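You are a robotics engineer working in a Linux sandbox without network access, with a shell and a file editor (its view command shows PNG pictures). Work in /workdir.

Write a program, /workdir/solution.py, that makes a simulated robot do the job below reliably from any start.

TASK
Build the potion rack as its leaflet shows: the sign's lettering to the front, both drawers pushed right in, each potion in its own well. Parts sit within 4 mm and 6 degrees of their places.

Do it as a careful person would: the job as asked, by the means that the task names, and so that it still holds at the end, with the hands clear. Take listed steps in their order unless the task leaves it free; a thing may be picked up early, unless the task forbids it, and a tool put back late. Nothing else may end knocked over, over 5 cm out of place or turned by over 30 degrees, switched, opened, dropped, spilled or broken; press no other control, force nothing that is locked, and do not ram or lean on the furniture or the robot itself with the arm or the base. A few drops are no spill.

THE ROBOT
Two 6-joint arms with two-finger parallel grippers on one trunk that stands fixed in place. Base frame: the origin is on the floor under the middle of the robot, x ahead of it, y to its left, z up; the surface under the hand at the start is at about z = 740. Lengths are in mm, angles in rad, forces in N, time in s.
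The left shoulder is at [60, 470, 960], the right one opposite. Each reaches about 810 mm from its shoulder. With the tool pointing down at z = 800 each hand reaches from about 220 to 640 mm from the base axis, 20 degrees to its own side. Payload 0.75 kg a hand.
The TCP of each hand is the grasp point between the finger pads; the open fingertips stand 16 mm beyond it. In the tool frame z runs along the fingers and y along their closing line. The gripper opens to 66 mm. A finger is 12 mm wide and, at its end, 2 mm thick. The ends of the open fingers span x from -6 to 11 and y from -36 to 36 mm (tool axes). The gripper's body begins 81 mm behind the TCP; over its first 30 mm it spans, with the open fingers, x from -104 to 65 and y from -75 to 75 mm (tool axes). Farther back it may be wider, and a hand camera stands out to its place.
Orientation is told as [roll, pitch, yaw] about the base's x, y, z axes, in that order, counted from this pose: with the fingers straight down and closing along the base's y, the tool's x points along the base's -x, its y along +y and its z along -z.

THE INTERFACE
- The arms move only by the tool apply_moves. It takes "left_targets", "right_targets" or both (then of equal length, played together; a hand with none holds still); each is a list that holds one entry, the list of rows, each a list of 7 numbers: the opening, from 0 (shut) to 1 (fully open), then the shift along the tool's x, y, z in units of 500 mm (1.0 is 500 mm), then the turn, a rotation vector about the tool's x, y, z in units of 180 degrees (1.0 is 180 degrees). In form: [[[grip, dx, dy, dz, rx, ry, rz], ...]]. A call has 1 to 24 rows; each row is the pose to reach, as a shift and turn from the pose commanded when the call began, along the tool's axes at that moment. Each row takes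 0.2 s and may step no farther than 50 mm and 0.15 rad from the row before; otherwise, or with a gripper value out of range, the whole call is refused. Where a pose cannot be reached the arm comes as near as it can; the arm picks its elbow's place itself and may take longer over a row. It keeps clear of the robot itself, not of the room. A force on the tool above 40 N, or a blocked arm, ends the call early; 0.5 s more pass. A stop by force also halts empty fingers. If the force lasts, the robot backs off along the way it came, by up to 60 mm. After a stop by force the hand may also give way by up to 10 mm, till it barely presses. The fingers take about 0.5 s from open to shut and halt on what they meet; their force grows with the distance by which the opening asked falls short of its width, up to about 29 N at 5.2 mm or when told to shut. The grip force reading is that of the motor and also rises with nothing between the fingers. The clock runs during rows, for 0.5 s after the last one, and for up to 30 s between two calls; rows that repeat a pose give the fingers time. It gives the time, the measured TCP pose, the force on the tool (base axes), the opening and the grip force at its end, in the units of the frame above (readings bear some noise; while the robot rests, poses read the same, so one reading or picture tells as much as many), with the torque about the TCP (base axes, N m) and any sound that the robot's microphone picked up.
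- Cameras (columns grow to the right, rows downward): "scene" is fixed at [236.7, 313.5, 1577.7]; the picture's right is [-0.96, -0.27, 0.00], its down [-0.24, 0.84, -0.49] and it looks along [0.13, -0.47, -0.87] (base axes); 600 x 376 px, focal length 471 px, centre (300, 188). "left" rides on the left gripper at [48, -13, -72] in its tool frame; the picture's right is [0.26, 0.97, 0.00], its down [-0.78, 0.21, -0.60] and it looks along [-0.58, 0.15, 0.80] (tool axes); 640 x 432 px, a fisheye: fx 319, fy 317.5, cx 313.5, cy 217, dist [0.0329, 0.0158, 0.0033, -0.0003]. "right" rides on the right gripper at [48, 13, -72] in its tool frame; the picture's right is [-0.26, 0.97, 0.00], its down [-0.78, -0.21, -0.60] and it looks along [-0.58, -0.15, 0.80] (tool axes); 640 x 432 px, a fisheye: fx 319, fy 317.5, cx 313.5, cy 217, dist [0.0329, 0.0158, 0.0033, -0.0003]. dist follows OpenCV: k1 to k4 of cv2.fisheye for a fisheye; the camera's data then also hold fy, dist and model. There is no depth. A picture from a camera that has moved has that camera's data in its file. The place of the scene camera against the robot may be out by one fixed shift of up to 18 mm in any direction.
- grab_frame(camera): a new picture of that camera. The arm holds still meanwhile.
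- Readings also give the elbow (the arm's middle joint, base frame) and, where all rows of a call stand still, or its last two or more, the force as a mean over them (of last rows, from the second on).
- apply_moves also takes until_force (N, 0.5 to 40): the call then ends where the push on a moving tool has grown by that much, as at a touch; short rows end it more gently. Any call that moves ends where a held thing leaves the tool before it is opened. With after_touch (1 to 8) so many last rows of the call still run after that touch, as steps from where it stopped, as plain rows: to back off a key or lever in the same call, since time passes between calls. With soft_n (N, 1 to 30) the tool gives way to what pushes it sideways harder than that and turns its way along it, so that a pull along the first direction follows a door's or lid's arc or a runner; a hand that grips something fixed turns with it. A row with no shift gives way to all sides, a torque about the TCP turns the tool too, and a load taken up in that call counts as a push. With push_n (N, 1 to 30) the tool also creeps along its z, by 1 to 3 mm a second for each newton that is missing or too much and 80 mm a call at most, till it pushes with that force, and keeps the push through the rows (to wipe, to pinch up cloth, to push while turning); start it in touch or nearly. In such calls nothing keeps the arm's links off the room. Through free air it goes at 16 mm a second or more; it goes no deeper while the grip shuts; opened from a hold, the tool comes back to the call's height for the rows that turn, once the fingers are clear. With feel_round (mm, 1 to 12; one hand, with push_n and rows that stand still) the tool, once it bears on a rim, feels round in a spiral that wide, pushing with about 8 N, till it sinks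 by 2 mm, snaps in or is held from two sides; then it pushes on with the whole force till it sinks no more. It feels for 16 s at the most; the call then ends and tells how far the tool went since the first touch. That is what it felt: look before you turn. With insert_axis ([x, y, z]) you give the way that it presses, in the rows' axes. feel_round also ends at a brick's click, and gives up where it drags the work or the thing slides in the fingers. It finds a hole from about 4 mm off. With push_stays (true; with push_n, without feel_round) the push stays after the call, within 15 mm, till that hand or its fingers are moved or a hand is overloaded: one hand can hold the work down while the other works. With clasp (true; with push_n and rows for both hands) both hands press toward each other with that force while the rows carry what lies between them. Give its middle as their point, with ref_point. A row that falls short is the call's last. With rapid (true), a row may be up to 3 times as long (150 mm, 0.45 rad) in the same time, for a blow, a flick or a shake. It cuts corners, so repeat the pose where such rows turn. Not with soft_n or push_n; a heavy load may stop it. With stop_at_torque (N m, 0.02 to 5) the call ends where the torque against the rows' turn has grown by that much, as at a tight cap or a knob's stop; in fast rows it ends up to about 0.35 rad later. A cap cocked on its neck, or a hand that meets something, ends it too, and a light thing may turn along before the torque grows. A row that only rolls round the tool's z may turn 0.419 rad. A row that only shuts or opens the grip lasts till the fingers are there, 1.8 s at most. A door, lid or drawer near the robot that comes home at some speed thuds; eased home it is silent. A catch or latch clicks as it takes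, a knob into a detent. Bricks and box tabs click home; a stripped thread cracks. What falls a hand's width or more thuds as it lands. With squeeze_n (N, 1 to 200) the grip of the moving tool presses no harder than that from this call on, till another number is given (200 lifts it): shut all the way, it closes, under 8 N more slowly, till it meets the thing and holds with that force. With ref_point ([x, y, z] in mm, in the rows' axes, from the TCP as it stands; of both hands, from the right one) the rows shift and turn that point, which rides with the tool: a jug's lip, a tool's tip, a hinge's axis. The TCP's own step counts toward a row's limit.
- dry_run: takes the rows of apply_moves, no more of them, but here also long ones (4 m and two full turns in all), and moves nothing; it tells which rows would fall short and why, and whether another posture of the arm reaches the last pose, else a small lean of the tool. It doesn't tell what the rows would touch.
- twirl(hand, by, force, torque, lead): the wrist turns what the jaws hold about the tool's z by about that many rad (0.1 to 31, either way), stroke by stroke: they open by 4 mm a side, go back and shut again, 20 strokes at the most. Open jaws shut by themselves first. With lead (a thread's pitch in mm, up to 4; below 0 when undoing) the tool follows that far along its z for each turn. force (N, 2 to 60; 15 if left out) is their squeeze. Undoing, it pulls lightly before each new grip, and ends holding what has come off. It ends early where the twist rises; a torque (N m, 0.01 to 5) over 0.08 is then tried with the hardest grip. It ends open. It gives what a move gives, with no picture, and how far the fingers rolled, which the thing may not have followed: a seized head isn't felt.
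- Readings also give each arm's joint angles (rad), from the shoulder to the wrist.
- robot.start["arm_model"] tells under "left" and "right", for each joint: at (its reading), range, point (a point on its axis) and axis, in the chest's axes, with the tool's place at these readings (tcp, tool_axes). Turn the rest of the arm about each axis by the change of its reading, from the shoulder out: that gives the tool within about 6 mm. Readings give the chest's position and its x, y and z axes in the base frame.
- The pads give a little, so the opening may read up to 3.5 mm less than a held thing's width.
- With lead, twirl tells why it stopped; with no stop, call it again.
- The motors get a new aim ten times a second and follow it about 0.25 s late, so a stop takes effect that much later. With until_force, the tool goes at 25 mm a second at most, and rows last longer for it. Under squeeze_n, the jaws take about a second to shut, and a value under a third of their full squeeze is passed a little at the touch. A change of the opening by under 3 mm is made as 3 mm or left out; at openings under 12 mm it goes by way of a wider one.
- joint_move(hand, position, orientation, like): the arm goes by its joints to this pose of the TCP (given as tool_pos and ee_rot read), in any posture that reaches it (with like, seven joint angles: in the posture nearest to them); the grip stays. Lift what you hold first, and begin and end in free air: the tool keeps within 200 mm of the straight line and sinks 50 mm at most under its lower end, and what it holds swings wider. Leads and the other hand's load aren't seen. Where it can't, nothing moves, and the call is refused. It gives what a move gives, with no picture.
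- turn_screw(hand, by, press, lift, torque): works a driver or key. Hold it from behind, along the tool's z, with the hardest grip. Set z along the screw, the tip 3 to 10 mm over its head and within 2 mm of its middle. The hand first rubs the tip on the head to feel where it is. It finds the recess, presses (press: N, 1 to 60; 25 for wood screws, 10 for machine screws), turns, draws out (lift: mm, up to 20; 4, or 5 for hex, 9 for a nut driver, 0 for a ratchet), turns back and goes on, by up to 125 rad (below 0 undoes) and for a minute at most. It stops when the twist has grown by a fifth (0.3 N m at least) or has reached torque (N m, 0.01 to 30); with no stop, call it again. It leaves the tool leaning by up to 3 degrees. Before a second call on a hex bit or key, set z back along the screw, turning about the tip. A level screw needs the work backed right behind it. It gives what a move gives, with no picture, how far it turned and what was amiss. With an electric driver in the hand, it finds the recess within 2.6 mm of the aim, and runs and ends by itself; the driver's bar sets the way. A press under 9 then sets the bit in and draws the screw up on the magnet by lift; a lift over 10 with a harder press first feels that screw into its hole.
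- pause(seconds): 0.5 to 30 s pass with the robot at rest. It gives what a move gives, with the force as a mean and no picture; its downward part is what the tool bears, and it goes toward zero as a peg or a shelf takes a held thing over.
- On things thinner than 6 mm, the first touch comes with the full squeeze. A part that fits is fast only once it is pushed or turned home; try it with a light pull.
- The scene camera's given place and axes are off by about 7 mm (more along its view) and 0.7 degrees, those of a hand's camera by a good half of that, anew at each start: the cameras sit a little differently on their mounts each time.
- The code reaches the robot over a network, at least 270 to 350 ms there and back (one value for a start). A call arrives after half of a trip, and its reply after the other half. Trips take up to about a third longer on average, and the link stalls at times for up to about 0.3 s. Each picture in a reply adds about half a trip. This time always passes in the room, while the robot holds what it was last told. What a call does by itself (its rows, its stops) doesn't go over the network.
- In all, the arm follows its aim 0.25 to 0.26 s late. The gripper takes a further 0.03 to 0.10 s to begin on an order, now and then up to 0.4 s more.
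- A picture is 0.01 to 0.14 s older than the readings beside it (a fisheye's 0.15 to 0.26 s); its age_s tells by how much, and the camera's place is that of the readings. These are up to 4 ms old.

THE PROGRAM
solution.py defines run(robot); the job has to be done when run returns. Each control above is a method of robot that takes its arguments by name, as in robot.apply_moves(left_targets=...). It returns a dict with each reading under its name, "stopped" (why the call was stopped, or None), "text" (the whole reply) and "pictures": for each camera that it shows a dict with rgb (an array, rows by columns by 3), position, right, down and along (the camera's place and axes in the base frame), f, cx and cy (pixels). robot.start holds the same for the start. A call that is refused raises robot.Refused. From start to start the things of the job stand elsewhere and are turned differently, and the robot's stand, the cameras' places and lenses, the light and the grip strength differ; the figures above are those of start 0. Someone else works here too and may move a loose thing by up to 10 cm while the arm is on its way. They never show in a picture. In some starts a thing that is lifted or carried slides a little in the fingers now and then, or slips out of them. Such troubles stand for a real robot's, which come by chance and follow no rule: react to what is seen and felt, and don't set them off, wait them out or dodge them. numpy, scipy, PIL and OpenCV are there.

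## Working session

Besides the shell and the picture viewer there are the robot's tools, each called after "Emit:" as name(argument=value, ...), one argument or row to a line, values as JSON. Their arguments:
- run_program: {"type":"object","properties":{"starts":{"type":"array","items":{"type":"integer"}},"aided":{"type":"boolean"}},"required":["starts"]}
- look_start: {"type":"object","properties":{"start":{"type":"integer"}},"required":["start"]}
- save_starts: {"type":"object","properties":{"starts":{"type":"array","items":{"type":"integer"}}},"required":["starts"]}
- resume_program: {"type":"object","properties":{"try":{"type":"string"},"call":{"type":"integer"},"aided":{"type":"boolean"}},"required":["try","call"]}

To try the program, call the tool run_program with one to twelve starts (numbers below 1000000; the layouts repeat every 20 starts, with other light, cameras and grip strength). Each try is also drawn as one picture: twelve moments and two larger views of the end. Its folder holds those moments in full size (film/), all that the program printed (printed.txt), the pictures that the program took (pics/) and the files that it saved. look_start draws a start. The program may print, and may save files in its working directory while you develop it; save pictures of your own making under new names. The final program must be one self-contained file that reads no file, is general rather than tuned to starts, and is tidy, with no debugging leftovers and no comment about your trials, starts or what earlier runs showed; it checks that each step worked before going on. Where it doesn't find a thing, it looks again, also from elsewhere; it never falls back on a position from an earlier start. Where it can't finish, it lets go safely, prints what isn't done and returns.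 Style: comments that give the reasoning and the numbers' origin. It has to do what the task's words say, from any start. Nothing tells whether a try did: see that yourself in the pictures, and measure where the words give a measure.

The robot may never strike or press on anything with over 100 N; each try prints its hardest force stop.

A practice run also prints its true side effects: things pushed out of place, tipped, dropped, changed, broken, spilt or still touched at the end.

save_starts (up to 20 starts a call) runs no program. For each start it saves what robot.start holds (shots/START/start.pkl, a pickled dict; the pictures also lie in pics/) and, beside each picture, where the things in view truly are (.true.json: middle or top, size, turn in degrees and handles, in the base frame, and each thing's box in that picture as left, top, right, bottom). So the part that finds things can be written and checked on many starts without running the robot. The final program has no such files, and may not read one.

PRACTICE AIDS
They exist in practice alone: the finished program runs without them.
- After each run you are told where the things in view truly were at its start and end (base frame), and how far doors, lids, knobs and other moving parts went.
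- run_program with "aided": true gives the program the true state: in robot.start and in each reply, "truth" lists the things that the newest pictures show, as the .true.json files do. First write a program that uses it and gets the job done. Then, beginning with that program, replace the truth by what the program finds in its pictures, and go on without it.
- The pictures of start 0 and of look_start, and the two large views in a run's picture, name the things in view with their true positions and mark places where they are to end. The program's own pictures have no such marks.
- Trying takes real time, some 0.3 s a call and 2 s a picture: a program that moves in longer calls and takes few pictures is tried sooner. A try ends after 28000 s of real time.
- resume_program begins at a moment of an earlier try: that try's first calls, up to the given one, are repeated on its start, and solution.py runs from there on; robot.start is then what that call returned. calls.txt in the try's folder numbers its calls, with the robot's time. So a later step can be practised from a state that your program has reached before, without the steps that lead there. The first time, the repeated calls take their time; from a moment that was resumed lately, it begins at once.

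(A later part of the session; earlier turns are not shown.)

```bash
cd /workdir && cat src/d_arm.py src/e_bench.py
```

```text
from c_vision import *

# ----------------------------------------------------------------------------
# One arm: where its hand truly is, and how to bring it somewhere
# ----------------------------------------------------------------------------

OPENING = 66.0
FINGER_SHAPES = {side: Shape(*finger_solids(side), spacing=1.5) for side in (-1, 1)}


class Mishap(Exception):
    """A step didn't go as planned. The job then takes stock and tries again."""


class Stuck(Exception):
    """The job can't be finished."""


class PoseError:
    """A Kalman filter for the difference between the hand's true pose and the one read from the motors.

    Its state: the joints' offsets (6), their give under the arm's weight (6), a shift of the shoulder (3)
    and a twist of the hand (6) that holds only near the posture of the last look.
    """

    PRIOR = np.concatenate([np.array([1.2, 1.5, 1.5, 3, 3, 3, 0, 2, 2, 3, 3, 3]) * DEG, [6, 6, 4],
                            [2, 2, 2], [0.5 * DEG] * 3]) ** 2
    NEAR = 0.5  # rad: over such a change of posture the local twist is forgotten

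    def __init__(self, kinematics):
        self.kinematics = kinematics
        self.state, self.doubt, self.last = np.zeros(21), np.diag(self.PRIOR), np.zeros(6)

    def _levers(self, q):
        """The hand's lever about each joint against gravity, in arm lengths."""
        points, axes, tool = self.kinematics.frames(q)
        return (np.cross(apply(tool, (-15, 0, -110)) - points, -EZ) * axes).sum(1) / (600, 600, 400, 200, 200, 200)

    def _kept(self, q):
        return np.concatenate([np.ones(15), np.full(6, np.exp(-0.5 * ((q - self.last) ** 2).sum() / self.NEAR ** 2))])

    def true_pose(self, q):
        state = self.state * self._kept(q)
        return (shift(*state[12:15]) @ self.kinematics.tool(q + state[:6] + state[6:12] * self._levers(q))
                @ from_twist(state[15:]))

    def joints_for(self, tool):
        """The joint readings at which the hand truly has this pose."""
        q = self.last
        for _ in range(4):
            state = self.state * self._kept(q)
            q = (self.kinematics.joints(shift(*-state[12:15]) @ tool @ inv(from_twist(state[15:])))
                 - state[:6] - state[6:12] * self._levers(q))
        return q

    def _spread(self, q):
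        kept, jacobian = self._kept(q), self.kinematics.jacobian(q + self.state[:6])
        doubt = self.doubt * np.outer(kept, kept) + np.diag(self.PRIOR * (1 - kept ** 2))
        doubt[15:, 15:] += spread(0.5, 0.12)  # the readings' noise
        shoulder = np.vstack([self.kinematics.tool(q)[:3, :3].T, np.zeros((3, 3))])
        return doubt, np.hstack([jacobian, jacobian * self._levers(q), shoulder, np.eye(6)])

    def unsettle(self, q):
        """Allows for the joints' backlash, about a degree each, which a push on the hand can take up."""
        effect = self.kinematics.jacobian(q) * DEG
        self.state, self.doubt, self.last = self.state * self._kept(q), self._spread(q)[0], q
        self.doubt[15:, 15:] += effect @ effect.T

    def unanchor(self, anchor):
        """Allows for the anchor's own error. To the arm, that is a turn of its waist and a shift of its shoulder."""
        effect = np.zeros((21, 3))
        effect[12:15] = np.column_stack([EX, EY, np.cross(EZ, self.kinematics.shoulder - anchor)])
        effect[0, 2] = self.kinematics.hand_sign
        self.doubt = self.doubt + effect @ np.diag([25, 25, 5 * DEG]) ** 2 @ effect.T

    def doubt_at(self, q):
        doubt, effect = self._spread(q)
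        return effect @ doubt @ effect.T

    def learn(self, q, tool, tool_doubt):
        """Takes in the outcome of a fit that began from true_pose(q) and doubt_at(q)."""
        doubt, effect = self._spread(q)
        before = effect @ doubt @ effect.T
        gain = doubt @ effect.T @ np.linalg.inv(before)
        self.state, self.last = self.state * self._kept(q), q
        for _ in range(3):
            self.state = self.state + gain @ to_twist(inv(self.true_pose(q)) @ tool)
        self.doubt = doubt - gain @ (before - tool_doubt) @ gain.T


class Arm:
    # Measured in free air, for each joint, in rad: the command leads the reading by LEAD_UP while the angle
    # grows and by LEAD_DOWN while it shrinks. The shoulder's large figure is the arm's weight at 480 mm.
    LEAD_UP = np.array([3, -3.5, 4, 4, 6, 3.5]) / 1000
    LEAD_DOWN = np.array([-3, -40, -14, -3, -6, -4]) / 1000
    STIFFNESS = np.array([120, 165, 180, 70, 120, 20]) * 1000.0  # N mm / rad, from pressing on the board

    def __init__(self, robot, name):
        self.robot, self.name = robot, name
        self.kinematics = Kinematics(robot.start["arm_model"][name], robot.start["chest position"])
        self.error = PoseError(self.kinematics)
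        self.hand = Body(name + " hand", np.eye(4), Shape([], palm_solids(self.kinematics.hand_sign)))
        self.fingers = [Body(name + " finger", np.eye(4), FINGER_SHAPES[side], self.hand) for side in (-1, 1)]
        self.note(robot.start)
        self.camera = Body(name + " camera", inv(self.read) @ camera_pose(robot.start["pictures"][name]), None, self.hand)
        self.opening, self.held, self.grasp = OPENING, None, None
        self.heading, self.trim = np.zeros(6), np.zeros((2, 6))
        self.aim, self.aim_is_exact = self.read, False

    @property
    def bodies(self):
        return [self.hand, *self.fingers]

    def note(self, reply):
        axes = Rotation.from_euler("xyz", reply[self.name + "_ee_rot"]).as_matrix() @ FINGERS_DOWN
        self.read = pose(reply[self.name + "_tool_pos"], axes)
        self.q = self.kinematics.joints(self.read)
        self.width, self.force = reply[self.name + "_width"], np.array(reply[self.name + "_wrist_force"])
        self.hand.local = self.error.true_pose(self.q)
        self.set_fingers(self.width)

    def set_fingers(self, width):
        for side, finger in zip((-1, 1), self.fingers):
            finger.local = shift(y=side * width / 2)

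    def _lead(self, q):
        """What the command must be ahead of the reading to get the joints through their friction."""
        lever = np.linalg.norm((self.kinematics.tool(q)[:3, 3] - self.kinematics.shoulder)[:2])
        down = self.LEAD_DOWN * (1, 0.25 + 0.75 * lever / 480, 1, 1, 1, 1) + self.trim[0]
        return down + (self.LEAD_UP + self.trim[1] - down) * (self.heading + 1) / 2

    def _send(self, aims):
        """Plays the aims as rows, 24 to a call."""
        while aims:
            rows = [[self.opening / OPENING, *(to_twist(inv(self.aim) @ aim) / (500, 500, 500, np.pi, np.pi, np.pi)).tolist()]
                    for aim in aims[:24]]
            reply = self.robot.apply_moves(**{self.name + "_targets": [rows]})
            self.note(reply)
            if reply["stopped"] or "out of reach" in reply["text"]:
                self.aim, self.aim_is_exact = self.read, False
                raise Mishap(f"the {self.name} arm stopped short: {reply['stopped'] or 'out of reach'}")
            self.aim, aims = aims[:24][-1], aims[24:]

    def resync(self):
        """Rows count from the commanded pose, which isn't told; a joint move on the spot sets it. Needs free air."""
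        if not self.aim_is_exact:
            aim = self.kinematics.tool(self.q + self._lead(self.q))
            angles = Rotation.from_matrix(aim[:3, :3] @ FINGERS_DOWN).as_euler("xyz")
            try:
                self.note(self.robot.joint_move(hand=self.name, position=aim[:3, 3].tolist(), orientation=angles.tolist(),
                                                like=np.insert(self.q, 2, 0).tolist()))
                self.aim, self.aim_is_exact = aim, True
            except self.robot.Refused:
                pass  # the leads' trim makes up for it until the next chance

    def play(self, postures, force=None, rest=1):
        """Goes through the postures, one to a row. With force (N, base frame) it leans on what is in its way."""
        aims, previous = [], self.q
        for q in postures:
            if force is None:
                self.heading = np.clip(self.heading + (q - previous) / 0.002, -1, 1)
            previous, lead = q, self._lead(q)
            if force is not None:
                lead = lead + self.kinematics.jacobian(q)[:3].T @ (force @ self.kinematics.tool(q)[:3, :3]) / self.STIFFNESS
            aim, last = self.kinematics.tool(q + lead), (aims or [self.aim])[-1]
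            steps = int(max(np.divide(apart(last, aim), (45, 8)))) + 1  # a row may step 50 mm and 8.6 degrees
            aims += [between(last, aim, (k + 1) / steps) for k in range(steps)]
        self._send(aims + aims[-1:] * rest)

    def line(self, target, step=20.0):
        """Postures along the straight line to a true pose, step mm (or a third as many degrees) apart."""
        steps = int(max(np.divide(apart(self.hand.pose, target), (step, step / 3)))) + 1
        return [self.error.joints_for(between(self.hand.pose, target, (k + 1) / steps)) for k in range(steps)]

    def move(self, target, step=20.0):
        """A straight move through free air; what it misses by trims the leads."""
        postures = self.line(target, step)
        self.play(postures)
        miss = np.clip(postures[-1] - self.q, -0.015, 0.015)
        self.trim = np.clip(self.trim + miss * (0.35 + 0.2 * np.outer((-1, 1), self.heading)), -0.025, 0.025)

    def settle(self, target, mm=1.0, degrees=0.6, tries=5):
        for _ in range(tries):
            if max(np.divide(apart(self.hand.pose, target), (mm, degrees))) < 1:
                break
            self.move(target)

    def give(self, direction):
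        """How far the fingertips yield to a push along a direction, in mm/N."""
        levers = self.kinematics.jacobian(self.q)[:3].T @ (direction @ self.read[:3, :3])
        return (levers ** 2 / self.STIFFNESS).sum()

    def grip(self, opening):
        self.opening = opening
        self._send([self.aim] * 3)
from d_arm import *

# ----------------------------------------------------------------------------
# What stands on the bench, and looking at it
# ----------------------------------------------------------------------------

SHAPES = {"side": Shape(side_solids()), "divider": Shape(divider_solids()), "tread": Shape(tread_solids()),
          "sign": Shape(sign_solids()), "drawer": Shape(drawer_solids()), "plinth": Shape(plinth_solids()),
          "board": Shape(*board_solids()), "surroundings": Shape([], surroundings_solids()),
          "ground": Shape([], ground_solids()), "stand": Shape([], stand_solids()), "unexplored": Shape([], unexplored_solids()),
          **{name: Shape(potion_solids(name), spacing=2.2) for name in COLOURS if "potion" in name}}
BOARD_LEVEL = 749.0  # the task gives the bench as 740 high; the board and the mat under it add 9 mm
# In the order of the search: what is found no longer misleads it, so the most striking parts come first.
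KIT = ("red potion", "yellow potion", "green potion", "blue potion", "drawer", "drawer", "side", "side", "divider",
       "sign", "tread", "tread")


class Part(Body):
    """A part of the kit. drift is how far it may stray between two looks, as a covariance."""

    def __init__(self, name):
        super().__init__(name, np.eye(4), SHAPES[name])
        self.kind = name.split()[-1]
        self.drift = self.place = self.origin = None
        self.seen = self.doubtful = False
        self.failures = collections.Counter()  # by arm and grasp

    def lay(self, where, mm, degrees):
        """It lies on something level, so its height and tilt are known best."""
        level = inv(where) @ shift(*apply(where, self.shape.middle))
        self.put(where, None, spread((mm, mm, mm / 3), (degrees / 3, degrees / 3, degrees), level))
        self.drift = spread((0.25, 0.25, 0.05), (0.1, 0.1, 0.25), level)

    def relabel(self, twin):
        """Takes as its frame another one in which it looks the same."""
        self.local = self.local @ twin
        effect = twist_map(inv(twin))
        self.doubt, self.drift = effect @ self.doubt @ effect.T, effect @ self.drift @ effect.T

    def keep_to_place(self):
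        """A part that has been built in can only be within its play; that makes it a landmark, too."""
        home, play = self.place.plinth.pose @ self.place.local, self.place.play
        stray = np.clip(to_twist(inv(home) @ self.pose), -play, play)
        self.put(home @ from_twist(stray), None, np.diag(play / 2.5) ** 2)

    def attach(self, hand, tool, pinch):
        """Between flat pads it can slide and turn, but hardly tilt."""
        self.local, self.parent = inv(tool), hand
        self.doubt = spread((2, 0.5, 1.5), (1.5, 2.5, 1.5), tool @ shift(*pinch))
        self.drift = spread((0.8, 0.2, 0.6), (0.5, 1.5, 0.5), tool @ shift(*pinch))


class Bench:
    def __init__(self, robot):
        self.robot = robot
        self.arms = [Arm(robot, "left"), Arm(robot, "right")]
        self.casts = {}
        # The plinth is the anchor: all other poses, the hands' too, are measured against it.
        # Until it has been seen, it only marks the middle of the arms' reach.
        self.plinth = Body("plinth", shift(480, 0, BOARD_LEVEL), SHAPES["plinth"])
        self.board = Body("board", np.eye(4), SHAPES["board"], self.plinth)
        self.surroundings = Body("surroundings", np.eye(4), SHAPES["surroundings"], self.plinth)
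        self.unexplored = Body("unexplored", np.eye(4), SHAPES["unexplored"], self.plinth)
        self.parts, self.missing = [], [Part(name) for name in KIT]

    def other(self, arm):
        return self.arms[1 - self.arms.index(arm)]

    def obstacles(self, but=None):
        """A missing part may still be where it was last seen."""
        unsure = {self.unexplored if part.drift is None else part for part in self.missing}
        return [body for body in [*self.things, *unsure, self.surroundings, self.stand] if body is not but]

    @property
    def stand(self):
        left, right = (arm.kinematics.shoulder + arm.error.state[12:15] for arm in self.arms)
        return Body("stand", pose((left + right) / 2, rot(EZ * (right - left)[0] / (left - right)[1])), SHAPES["stand"])

    @property
    def things(self):
        return [self.board, self.plinth, *self.parts]

    @property
    def landmarks(self):
        return [self.board, self.plinth, *(part for part in self.parts if part.place)]

    @property
    def bodies(self):
        return self.things + [body for arm in self.arms for body in arm.bodies]

    def calibrate_camera(self, arm, picture):
        """The fingers' outlines tell how the camera sits on its mount. A crease can pass for one, hence the tries."""
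        arm.camera.doubt, tries = spread((2.8, 2.8, 5.5), 0.3), []
        for _ in range(8):
            fit = Fit([View(picture, arm.camera)], arm.fingers, arm.fingers).run()
            tries.append((fit.support(*arm.fingers)[1], arm.camera.local))
            fit.restore(fit.priors)
        arm.camera.local, arm.camera.doubt = max(tries, key=lambda one: one[0])[1], None

    def picture(self, arm):
        return self.robot.grab_frame(camera=arm.name)["pictures"][arm.name]

    def view(self, arm, picture=None):
        return View(picture or self.picture(arm), arm.camera, self.casts.get(arm, np.zeros(3)))

    def fit(self, arm, view):
        """Fits the hand, the board (loose by 1 mm against the plinth) and all parts to a picture of that hand."""
        self.board.local, self.board.doubt = np.eye(4), spread((0.7, 0.7, 0), (0, 0, 0.3))
        arm.hand.local, arm.hand.doubt = arm.error.true_pose(arm.q), arm.error.doubt_at(arm.q)
        fit = Fit([view], self.bodies, self.things).run(balance=True)
        arm.hand.doubt = None
        return fit

    def keep(self, arm, fit):
        arm.error.learn(arm.q, arm.hand.local, fit.doubt_of(arm.hand))
        self.casts[arm] = fit.views[0].cast
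        for part in self.parts:
            part.doubt = fit.doubt_of(part) + part.drift
            if part.place:
                part.keep_to_place()

    def look(self, arm, part=None, picture=None):
        """Takes a picture, learns from it, and marks the loose parts that should show in it and don't.

        The given part is the one that matters now; it is also sought a little way from where it was.
        """
        view = self.view(arm, picture)
        fit = self.fit(arm, view)
        count, share = fit.support(*self.landmarks)
        if count >= 15 and share < 0.7:
            fit.restore(fit.priors)
            arm.error.unsettle(arm.q)
            fit = max(fit, self.fit(arm, view), key=lambda one: one.support(*self.landmarks)[1])
            fit.restore(fit.results)
        if part and fit.misses(part, 0.6):
            fit = self._seek_near(arm, view, fit, part)
        self.keep(arm, fit)
        for other in self.parts:
            if other is part:
                part.doubtful, part.seen = fit.misses(part, 0.45), fit.support(part)[0] >= 10
            elif not other.place and other.parent is None and fit.misses(other, 0.3, 25):
                other.doubtful = True
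        to_camera = twist_map(inv(arm.camera.local))
        return view.freeze(arm.fingers, to_camera @ fit.doubt_of(arm.hand) @ to_camera.T + spread(0.7, 0.1))

    def _seek_near(self, arm, view, fit, part):
        """Tries poses up to a centimetre off. Gives the fit anew if one is clearly better."""
        def merit(count, share):
            return count * (share - 0.4)  # a pose that hides most of the part mustn't win with a few lucky points

        doubt, tries = part.doubt, []
        part.doubt = 16 * part.drift + spread(3, 3, shift(*part.shape.middle))
        for stray in np.zeros(6), *RANDOM.multivariate_normal(np.zeros(6), part.doubt, 4):
            part.local = fit.priors[fit.unknowns.index(part)] @ from_twist(stray)
            tries.append((Fit([view], self.bodies, [part]).run().support(part), part.local))
        (count, share), found = max(tries, key=lambda one: merit(*one[0]))
        part.doubt = doubt
        fit.restore(fit.results)
        if share < max(fit.support(part)[1] + 0.15, 0.6) or merit(count, share) < max(merit(*fit.support(part)), 0) + 4:
            return fit
        part.local, part.doubt = found, 4 * part.drift + spread(1, 1)
        return self.fit(arm, view)

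    def lose(self, part):
        self.parts.remove(part)
        self.missing.append(part)
        part.doubtful = False
```

```bash
cd /workdir && cat src/f_plan.py src/g_route.py src/h_places.py
```

```text
from e_bench import *

# ----------------------------------------------------------------------------
# Grasps, clearances and paths
# ----------------------------------------------------------------------------

PINCH = np.array([4.4, 0, 11])  # the middle of the patch with which the fingertips hold, in the tool's frame
FAR = 25.0  # gaps beyond this aren't worked out


def gap(shape, where, other, other_where):
    """The distance between two shapes; below 0 where they overlap."""
    relative, least = inv(other_where) @ where, FAR
    if np.linalg.norm(apply(relative, shape.middle) - other.middle) < shape.radius + other.radius + FAR:
        for a, b, a_in_b in (shape, other, relative), (other, shape, inv(relative)):
            points = apply(a_in_b, a.wires)
            points = points[((points > b.low - FAR) & (points < b.high + FAR)).all(1)]
            least = min(least, b.gaps(points).min(initial=FAR))
    return least


@functools.lru_cache(None)
def hand_shape(hand_sign, opening):
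    fingers = [moved(shift(y=side * opening / 2), solid) for side in (-1, 1) for solid in sum(finger_solids(side), [])]
    return Shape([], fingers + palm_solids(hand_sign))


class Grasp:
    """The tool's pose in a part's frame. flaw rates it for carrying, seating_flaw for fitting the part in."""

    def __init__(self, tool, width, flaw, seating_flaw):
        self.tool, self.width, self.flaw, self.seating_flaw = tool, width, flaw, seating_flaw
        self.pinch = apply(tool, PINCH)
        self.wide, self.loose = int(min(width + 18, OPENING)), int(min(width + 8, OPENING))

    def fits(self, width):
        """The pads give, so the opening reads up to 3.5 mm less than the part's width."""
        return max(self.width - 4, 0.6) < width < self.width + 2.5


# Where each kind of part can be pinched: the point, the closing line, the width, and the two flaws.
# Only one of the places that a part's symmetry makes alike is listed.
NEVER = np.inf
PINCHES = {
    "side": [((x, 0, z), EY, 8, flaw, seating) for x, z, flaw, seating in (
        (-42, 36, 0.6, 0.3), (-22, 38, 0.3, 0), (0, 55, 0, 0.5), (2, 78, 0, 1.5), (22, 50, 0, 0.3), (22, 76, 0, 1),
        (44, 40, 0.3, 0.6), (44, 70, 0.2, 1.5), (44, 105, 0.2, 6), (44, 138, 0.3, NEVER))]
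    + [((44, 0, z), EX, 24, 2, NEVER) for z in (112, 135)],
    "divider": [((x, 0, z), EY, 8, 0, seating) for x, z, seating in ((0, 36, 0.3), (-12, 36, 0), (-24, 34, 0.2))]
    + [((0, 0, 31), EZ, 35, 3, NEVER), ((0, 0, 24), EZ, 49, 2, NEVER)],
    "tread": [((0, y, 9), EX, 42, y / 100, y / 25) for y in (0, 10, 20, 35)]
    + [((0, 66, 9), EX, 42, 0.8, NEVER), ((0, 76, 7), EZ, 14, 1, NEVER), ((-12, 0, 7), EZ, 14, 1, 3)],
    "sign": [((0, y, z), EX, 6, abs(y) / 80, abs(y) / 60)
             for y, z in ((0, 27), (-24, 26), (24, 26), (-48, 25), (48, 25), (-72, 22), (72, 22))]
    + [((0, y, 18), EZ, 36, 2, NEVER) for y in (-50, 0, 50)],
    "drawer": [((-19, 0, 21), EY, 57, 0.2, 0), ((6, 0, 21), EY, 57, 0, 3)]
    + [((-27.5, y, 27), EX, 5, 0.5, 0.5) for y in (-15, 15)] + [((6, y, 23), EY, 3, 1, NEVER) for y in (-27, 27)],
    "potion": [((0, 0, 21), EY, 22, 0, 0), ((0, 0, 44), EY, 9.4, 1, 2)],
}
SYMMETRIES = {"divider": 2, "tread": 2, "potion": 24}  # turns about z that leave a part the same


def pinching(point, across, angles):
    """The tool's poses that shut on a point along a line, coming at it from these angles round that line."""
    for angle, sign in itertools.product(angles, (1, -1)):
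        along = rot(across * angle * DEG) @ np.roll(across, 1)
        yield pose(point, np.column_stack([np.cross(sign * across, along), sign * across, along])) @ shift(*-PINCH)


@functools.lru_cache(None)
def grasps_of(name):
    """All ways of coming at the pinches in which the hand clears the part itself."""
    found, shape = [], SHAPES[name]
    for point, across, width, *flaws in PINCHES[name.split()[-1]]:
        # The upper tread goes in between the posts, where a few degrees count.
        for tool in pinching(point, across, np.arange(0, 360, 7.5 if name == "tread" else 15)):
            grasp = Grasp(tool, width, *flaws)
            room = min(gap(hand_shape(0, grasp.wide), tool @ shift(z=-back), shape, np.eye(4)) for back in (0, 20, 45))
            if room > 3.5 and gap(hand_shape(0, int(width + 3)), tool, shape, np.eye(4)) > 0.3:
                found.append(grasp)
    if name == "tread":
        # With one finger in a well, the hand stays in front of the posts and can lean, which gives more reach.
        found += [Grasp(tool, 11.5, 1.5, 2) for y in (-WELL_Y, WELL_Y)
                  for tool in pinching((-15.2, y, 13), EX, (250, 255, 270, 285, 290))]
    return found


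def symmetries_of(name):
    count = SYMMETRIES.get(name.split()[-1], 1)
    return [turn(EZ, 360 * k / count) for k in range(count)]


def posture_flaw(arm, tools):
    """Rates the postures for a stack of tool poses; infinite where the arm can't work in them."""
    tools = shift(*-arm.error.state[12:15]) @ tools
    q = arm.kinematics.joints(tools) - arm.error.state[:6]
    stretch, wrist = arm.kinematics.stretch(tools), q[..., 4] / DEG
    margin = np.minimum(q - arm.kinematics.limits[:, 0], arm.kinematics.limits[:, 1] - q).min(-1)
    # The arm is straight at 606 mm. A straight wrist is singular, and a folded one nears the forearm.
    flaw = (np.maximum(stretch - 555, 0) / 25) ** 2 + (np.maximum(45 - wrist, 0) / 12) ** 2
    flaw = flaw + (np.maximum(wrist - 92, 0) / 12) ** 2 + 0.1 * q[..., 3] ** 2 + 0.03 * q[..., 5] ** 2
    return np.where((stretch < 598) & (wrist > 22) & (wrist < 112) & (margin > 0.12), flaw, np.inf)


def crowding(arm, opening, tools, obstacles):
    """Rates how near the hand comes to the obstacles in these poses; infinite where it would touch."""
    shape, flaw = hand_shape(arm.kinematics.hand_sign, opening), 0.0
    for body in obstacles:
        where = body.pose
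        least = min(gap(shape, tool, body.shape, where) for tool in tools)
        if least < 1:
            return np.inf
        # Within 3.5 mm the hand's error may make it graze, which is harmless on the board and the plinth.
        nearness = (max(12 - least, 0) / 5) ** 2 + 3 * max(3.5 - least, 0)
        flaw += nearness * (0.3 if body.name in ("board", "plinth") else 1)
    return flaw


def forearm_points(arm, q):
    points = arm.kinematics.frames(q + arm.error.state[:6])[0] + arm.error.state[12:15]
    return np.linspace(points[2], points[3], 8)


def room_at(bench, arm, q):
    """The least gap between the arm, with what it holds, and all else."""
    tool, other = arm.error.true_pose(q), bench.other(arm)
    moving = [(hand_shape(arm.kinematics.hand_sign, int(max(arm.opening, arm.width))), tool)]
    if arm.held:
        moving.append((arm.held.shape, tool @ arm.held.local))
    obstacles = bench.obstacles(arm.held) + other.bodies
    least = min(gap(*mover, body.shape, body.pose) for mover in moving for body in obstacles)
    # A forearm is taken as 40 mm in radius.
    own, others = forearm_points(arm, q), forearm_points(other, other.q)
    least = min([least, np.linalg.norm(own[:, None] - others, axis=2).min() - 80]
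                + [shape.gaps(apply(inv(where), others)).min() - 40 for shape, where in moving]
                + [body.shape.gaps(apply(inv(body.pose), own)).min() - 40 for body in obstacles])
    return least


def raised(arm, q, height):
    """The posture so much higher, drawn in toward the shoulder as far as the reach asks for."""
    tool = shift(z=height) @ arm.kinematics.tool(q)
    inward = unit((arm.kinematics.shoulder - apply(tool, (0, 0, -HAND))) * (1, 1, 0))
    for _ in range(30):
        if arm.kinematics.stretch(tool) > 590:
            tool = shift(*8 * inward) @ tool
    return arm.kinematics.joints(tool)


def plan_path(bench, arm, goal):
    """Postures, one to a row, that lead to the goal posture: straight if there is room, else over the top."""
    def spaced(*corners):
        path = []
        for a, b in zip(corners, corners[1:]):
            steps = int(np.abs((b - a) / (0.05, 0.05, 0.07, 0.1, 0.1, 0.12)).max()) + 1
            path.extend(np.linspace(a, b, steps + 1)[1:])
        return path

    def has_room(path, wanted):
        # Near its two ends, a path needn't have more room than the ends have.
        for k in random.permutation(len(path)):
            needed = min(wanted, ends[0] - 1 + 2 * k, ends[1] - 1 + 2 * (len(path) - 1 - k))
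            if path[k][4] < 0.25 or room_at(bench, arm, path[k]) < needed:
                return False
        return True

    random, start = np.random.default_rng(0), arm.q
    ends = room_at(bench, arm, start), room_at(bench, arm, goal)
    heights = sorted(itertools.product((0, 50, 110, 180), repeat=2), key=sum)
    for wanted, strays in (20, 0), (20, 1), (12, 0), (12, 3), (6, 3):
        for (first, last), _ in itertools.product(heights, range(max(strays, 1))):
            corners = [start] + [raised(arm, start, first)] * (first > 0) + [raised(arm, goal, last)] * (last > 0) + [goal]
            if strays:
                k = 1 + (first > 0)
                corners.insert(k, (corners[k - 1] + corners[k]) / 2 + random.normal((0, -0.3, 0, 0, 0, 0), (0.25, 0.2, 0.25, 0.4, 0.3, 0.7)))
            limits = arm.kinematics.limits
            if all(((q > limits[:, 0]) & (q < limits[:, 1])).all() for q in corners[1:]) and has_room(spaced(*corners), wanted):
                return spaced(*corners)
    return None
from f_plan import *

# ----------------------------------------------------------------------------
# Which hand takes a part how, and whether it has to change hands on the way
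# ----------------------------------------------------------------------------

LIFT = 35.0  # clears the 12 mm rails and the 14 mm slots with room to spare
STAND_OFF = 60.0  # from so far back along the fingers the camera has the whole pinch in view
NEAR_OFF = 26.0  # the last stop: the fingertips are still outside the part
PEEP = 50  # an opening at which the camera sees well between the fingers
STANDS_ALONE = ("tread", "drawer", "potion")


class Hold:
    """An arm with a grasp. The part is relabelled by twin, one of its symmetries; way is how it is fitted in."""

    def __init__(self, flaw, arm, grasp, twin=np.eye(4), way=None):
        self.flaw, self.arm, self.grasp, self.twin, self.way = flaw, arm, grasp, twin, way


def best_holds(bench, part, where, pairs, ways, opening):
    """For each pair of arm and grasp, the best twin and way at this pose of the part; best first.

    A way's steps are displacements, in the part's axes: the hand carries the part through them, and it
    comes or goes with open fingers at the last one.
    """
    obstacles, holds = bench.obstacles(part), []
    options = list(itertools.product(symmetries_of(part.name), ways))
    twins = np.array([twin for twin, _ in options])
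    passing = np.array([[where @ step for step in way.steps] for _, way in options])
    backs = np.array([shift(z=-back) for back in (0, 25, STAND_OFF)])
    for arm, grasp in pairs:
        tools = twins @ grasp.tool
        carried = passing @ tools[:, None]
        free = carried[:, -1:] @ backs
        flaws = posture_flaw(arm, np.concatenate([free, carried[:, :-1]], 1))
        flaws = (flaws.max(1) + flaws[:, 0]) / 2 + [way.flaw(arm, apply(twin, grasp.pinch)) for twin, way in options]
        best = Hold(np.inf, arm, grasp)
        for k in np.argsort(flaws)[:12]:
            if flaws[k] < best.flaw - 0.1:
                flaw = flaws[k] + crowding(arm, getattr(grasp, opening), free[k], obstacles)
                if flaw < best.flaw:
                    flaw += crowding(arm, int(grasp.width), carried[k, :-1], obstacles) / 2
                if flaw < best.flaw:
                    best = Hold(flaw, arm, grasp, *options[k])
        if best.flaw < np.inf:
            best.flaw += 1.5 * part.failures[arm, grasp]
            holds.append(best)
    return sorted(holds, key=lambda hold: hold.flaw)


class Upward:
    def __init__(self, where):
        self.steps = [inv(where) @ shift(z=LIFT) @ where, np.eye(4)]

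    def flaw(self, arm, pinch):
        return 0.0


def pickups(bench, part, where, pairs=None):
    pairs = pairs or list(itertools.product(bench.arms, grasps_of(part.name)))
    holds = best_holds(bench, part, where, pairs, [Upward(where)], "wide")
    for hold in holds:
        hold.flaw += hold.grasp.flaw
    return sorted(holds, key=lambda hold: hold.flaw)


def seatings(bench, part, place, pairs):
    pairs = [(arm, grasp) for arm, grasp in pairs if grasp.seating_flaw < NEVER]
    holds = best_holds(bench, part, place.pose, pairs, place.ways, "loose")
    for hold in holds:
        hold.flaw += hold.grasp.seating_flaw
    return sorted(holds, key=lambda hold: hold.flaw)


def meeting(bench, part, giver, taker, twin):
    """The best pose of the part in the air for passing it on, with its flaw; None if the hands would clash."""
    given, taken = giver.grasp.tool, twin @ taker.grasp.tool
    hands = [hand_shape(hold.arm.kinematics.hand_sign, hold.grasp.wide) for hold in (giver, taker)]
    room = min(gap(hands[0], given @ shift(z=-a), hands[1], taken @ shift(z=-b)) for a, b in ((0, 0), (25, 0), (0, 25)))
    if room < 12 or given[:3, 2] @ taken[:3, 2] > 0.45:
        return None
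    # The hands come from their own sides. The turn about the line between them and the place are free.
    across = unit(given[:3, 2] - taken[:3, 2]) * giver.arm.kinematics.hand_sign
    other = unit(np.cross(across, np.roll(given[:3, 1], 1) + 0.1 * given[:3, 0]))
    centred = inv(pose((given[:3, 3] + taken[:3, 3]) / 2, np.column_stack([other, across, np.cross(other, across)])))
    wheres = np.array([shift(x, y, z) @ turn(EX, roll) @ turn(EY, angle) @ centred
                       for x, y, z, roll, angle in itertools.product((300, 360, 420), (-60, 0, 60), (900, 950, 1000),
                                                                     (-25, 0, 25), range(0, 360, 30))])
    flaws = (wheres[:, 2, 3] - 900) / 500 + (max(20 - room, 0) / 5) ** 2
    for hold, tool in (giver, given), (taker, taken):
        flaws = flaws + np.maximum(*(posture_flaw(hold.arm, wheres @ tool @ shift(z=-back)) for back in (0, STAND_OFF)))
    for k in np.argsort(flaws)[:60]:
        moving = [(part.shape, wheres[k])] + [(hand, wheres[k] @ tool @ shift(z=-back))
                                              for hand, tool in zip(hands, (given, taken)) for back in (0, STAND_OFF)]
        if flaws[k] < np.inf and all(gap(*mover, body.shape, body.pose) >= FAR for mover in moving for body in bench.obstacles(part)):
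            return flaws[k], wheres[k]
    return None


def free_spots(bench, part):
    """Upright poses on the board that leave the part well clear of all else, the handiest first."""
    yaws = {"tread": (0, 30, 60, 90, 120, 150), "drawer": (0, 60, -60)}.get(part.name, (0,))
    spots = [bench.board.pose @ shift(x, y) @ turn(EZ, yaw)
             for x in range(-155, 0, 15) for y in range(-300, 301, 30) for yaw in yaws]
    spots.sort(key=lambda spot: np.hypot(spot[0, 3] - 330, spot[1, 3]))
    board = bench.board.shape
    for spot in spots:
        corners = apply(inv(bench.board.pose) @ spot, part.shape.corners)[:, :2]
        if ((corners > board.low[:2] + 3) & (corners < board.high[:2] - 3)).all() and all(
                gap(part.shape, spot, body.shape, body.pose) > 18 for body in bench.things[1:] if body is not part):
            if gap(part.shape, shift(z=4) @ spot, board, bench.board.pose) > 3.9:
                yield spot


class Route:
    """The next moves for a part: its first hold, then straight to its seat, to the other hand or to a spot."""

    def __init__(self, flaw, first, seat=None, taker=None, meeting=None, spot=None):
        self.flaw, self.first, self.seat, self.taker, self.meeting, self.spot = flaw, first, seat, taker, meeting, spot


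def plan_route(bench, part, place):
    everything = list(itertools.product(bench.arms, grasps_of(part.name)))
    holder = next((arm for arm in bench.arms if arm.held is part), None)
    firsts = [Hold(0.0, holder, holder.grasp)] if holder else pickups(bench, part, part.pose)
    seats = seatings(bench, part, place, everything + ([(holder, holder.grasp)] if holder else []))
    seat_of = {(seat.arm, seat.grasp): seat for seat in seats}
    routes = [Route(first.flaw + seat_of[first.arm, first.grasp].flaw, first, seat=seat_of[first.arm, first.grasp])
              for first in firsts if (first.arm, first.grasp) in seat_of]
    best = min(routes, key=lambda route: route.flaw, default=Route(np.inf, None))
    upright = holder or part.pose[2, 2] > 0.9

    # Setting a part down is safer than passing it through the air, so it counts as the smaller flaw.
    if firsts and seats and upright and part.name.split()[-1] in STANDS_ALONE and best.flaw > firsts[0].flaw + seats[0].flaw + 3:
        few = [[hold for arm in bench.arms for hold in [h for h in holds if h.arm is arm][:8]] for holds in (firsts, seats)]
        for spot in itertools.islice(free_spots(bench, part), 30):
            legs = []
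            for holds in few:
                before = {(hold.arm, hold.grasp): hold for hold in holds}
                legs.append(min(((there.flaw + before[there.arm, there.grasp].flaw, before[there.arm, there.grasp], there)
                                 for there in pickups(bench, part, spot, list(before))), key=lambda leg: leg[0], default=(np.inf,)))
            if legs[0][0] + legs[1][0] + 3 < best.flaw:
                best = Route(legs[0][0] + legs[1][0] + 3, legs[0][1], spot=spot @ legs[0][2].twin)

    pairs = sorted(((first.flaw + seat.flaw + 4, k, n) for k, first in enumerate(firsts[:150]) for n, seat in enumerate(seats)
                    if first.arm is not seat.arm))
    twins, met = symmetries_of(part.name), 0
    for flaw, k, n in pairs[:3000]:
        for twin in twins[::max(len(twins) // 4, 1)] if flaw < best.flaw and met < 25 else ():
            found = meeting(bench, part, firsts[k], seats[n], twin)
            met += found is not None
            if found and flaw + found[0] < best.flaw:
                best = Route(flaw + found[0], firsts[k], taker=Hold(0.0, seats[n].arm, seats[n].grasp, twin), meeting=found[1])
    return best if best.first else None
from g_route import *

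# ----------------------------------------------------------------------------
# The places in the rack and the ways into them
# ----------------------------------------------------------------------------


class Way:
    """How a part is felt into an opening with 0.4 mm of play a side, by a hand that is steady to 1 mm.

    The part comes in tilted and a little aside, so that one corner is sure to dip into the opening. Dragged
    under a light push, that corner meets the opening's wall just as the rest of the part is free to drop in.
    A displacement is the pivot's shift from its place (mm) and the part's turn (degrees, a rotation vector).
    entry is the displacement at the first touch, and end the one at which the fingers let go. Each sweep
    is a direction, the shift to be reached along it, and the depth that ends it sooner.
    """

    def __init__(self, pivot, entry, sweeps, end=(0, 0, 0, 0, 0, 0), inward=-EZ):
        self.pivot, self.entry, self.end = (np.array(vector, float) for vector in (pivot, entry, end))
        self.sweeps, self.inward = sweeps, inward
        self.steps = [self.displaced(displacement) for displacement in (self.before(20), self.entry, self.end)]

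    def before(self, mm):
        return self.entry - np.concatenate([self.inward * mm, np.zeros(3)])

    def displaced(self, displacement):
        return pose(self.pivot + displacement[:3], rot(displacement[3:] * DEG)) @ shift(*-self.pivot)

    def displacement(self, displaced):
        return np.concatenate([apply(displaced, self.pivot) - self.pivot, rotvec(displaced[:3, :3]) / DEG])

    def flaw(self, arm, pinch):
        """Pressing on a corner twists the part in the fingers the more, the farther off to the side they hold it.
        A drag toward the arm's shoulder turns that joint's friction round, and the light push gets heavy."""
        outward = unit(EX + arm.kinematics.hand_sign * EY)
        return (np.linalg.norm(np.cross(pinch - self.pivot, self.inward)) / 60) ** 2 + 1 - self.sweeps[0][0] @ outward


def plate_ways(front, back):
    """One end of the tab dips into the slot, is drawn across it, and then along it to the slot's end."""
    wedged = (back - front) * np.sin(7 * DEG) + 2  # any deeper, and the whole tab must be in the slot
    return [Way((x, 0, 0), (-3.5 * end, -1.8 * side, 14, -3 * side, 7 * end, 0), [(side * EY, 3, 3), (end * EX, 0, wedged)])
            for x, end in ((front, -1), (back, 1)) for side in (-1, 1)]


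def tread_ways(height):
    """The front edge is low. The sides lean by 3.3 degrees in their slots before the holes slide on the pegs."""
    return [Way((0, 0, 0), (-2, -1.3 * side, 12.6, 0, -7, 0), [(side * EY, 1.5 + height / 17, 4), (EX, 1.5, 4)],
                (0, 0, 1.2, 0, -2.5, 0)) for side in (-1, 1)]


def sign_ways():
    """First its notches drop over the forks' back prongs. Then it is drawn forward, into the forks:
    under a drag the other way the rack would tip."""
    return [Way((-3, 0, 0), (3.5, -2.5 * side, 19.5, 0, -10, 0), [(side * EY, 2.5 + 164 / 17, 4), (-EX, 2.5, 11)]) for side in (-1, 1)]


def drawer_ways():
    """One back corner leads. 40 mm short of home the drawer stands firmly, and the fingers are still outside."""
    return [Way((42.5, 28.5 * side, 0), (-68, -2.2 * side, 2.5, 0, 0, -6 * side), [(side * EY, 2.5, 5)], (-42, 0, 1, 0, 0, 0), EX)
            for side in (-1, 1)]


def potion_ways():
    return [Way(11 * toward, (*(-2.2 * toward[:2]), 7, *(7 * np.cross(EZ, toward))), [(toward, 2.5, 4)])
            for toward in (unit(EX + EY), unit(EX - EY))]


# How far each kind of part can be from its place while it sits in it: mm along and degrees about x, y and z.
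PLAYS = {"side": (0.4, 0.4, 0.1, 3.5, 0.3, 0.7), "divider": (0.4, 0.4, 0.1, 3.5, 0.3, 1), "tread": (0.8, 5, 0.5, 0.4, 1, 0.7),
         "sign": (1.2, 8, 0.5, 0.4, 4, 0.8), "drawer": (0.8, 1, 0.2, 0.3, 0.3, 1.5), "potion": (1.5, 3, 0.5, 2, 2, 0.1)}


class Place:
    """Where a part belongs, in the plinth's frame, and the places of the parts that it sits on."""

    def __init__(self, plinth, title, at, ways, supports=()):
        self.plinth, self.title, self.local, self.ways, self.supports = plinth, title, shift(*at), ways, supports
        self.name = title if "potion" in title else title.split()[-1]
        self.play, self.part = np.multiply(PLAYS[title.split()[-1]], (1, 1, 1, DEG, DEG, DEG)), None

    @property
    def pose(self):
        """The place follows the parts under it within their play."""
        plinth, strays = self.plinth.pose, []
        for support in self.supports:
            if support.part:
                shape = support.part.shape
                nearest = np.clip((inv(support.local) @ self.local)[:3, 3], shape.low, shape.high)
                strays.append(apply(inv(plinth) @ support.part.pose, nearest) - apply(support.local, nearest))
        return plinth @ shift(*np.mean(strays or [np.zeros(3)], axis=0)) @ self.local


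def leaflet_steps(plinth):
    """The leaflet's steps 2 to 9 (the plinth of step 1 lies ready); left and right are as seen from the front."""
    def both(titles, x, y, z, ways, supports=()):
        return [Place(plinth, title, (x, y * side, z), ways, supports) for title, side in zip(titles, (1, -1))]

    sides = both(("left side", "right side"), 6, SIDE_Y, 6, plate_ways(-36, 34))
    lower = Place(plinth, "lower tread", (-29, 0, 56), tread_ways(48), sides)
    upper = Place(plinth, "upper tread", (15, 0, 98), tread_ways(90), sides)
    return [sides,
            [Place(plinth, "divider", (-13, 0, 6), plate_ways(-22, 22))],
            [lower],
            [upper],
            [Place(plinth, "sign", (50, 0, 150), sign_ways(), sides)],
            both(("left drawer", "right drawer"), -19.5, 33, PLINTH_TOP, drawer_ways()),
            both(("blue potion", "green potion"), 15, WELL_Y, 98 + WELL_FLOOR, potion_ways(), [upper]),
            both(("red potion", "yellow potion"), -29, WELL_Y, 56 + WELL_FLOOR, potion_ways(), [lower])]
```

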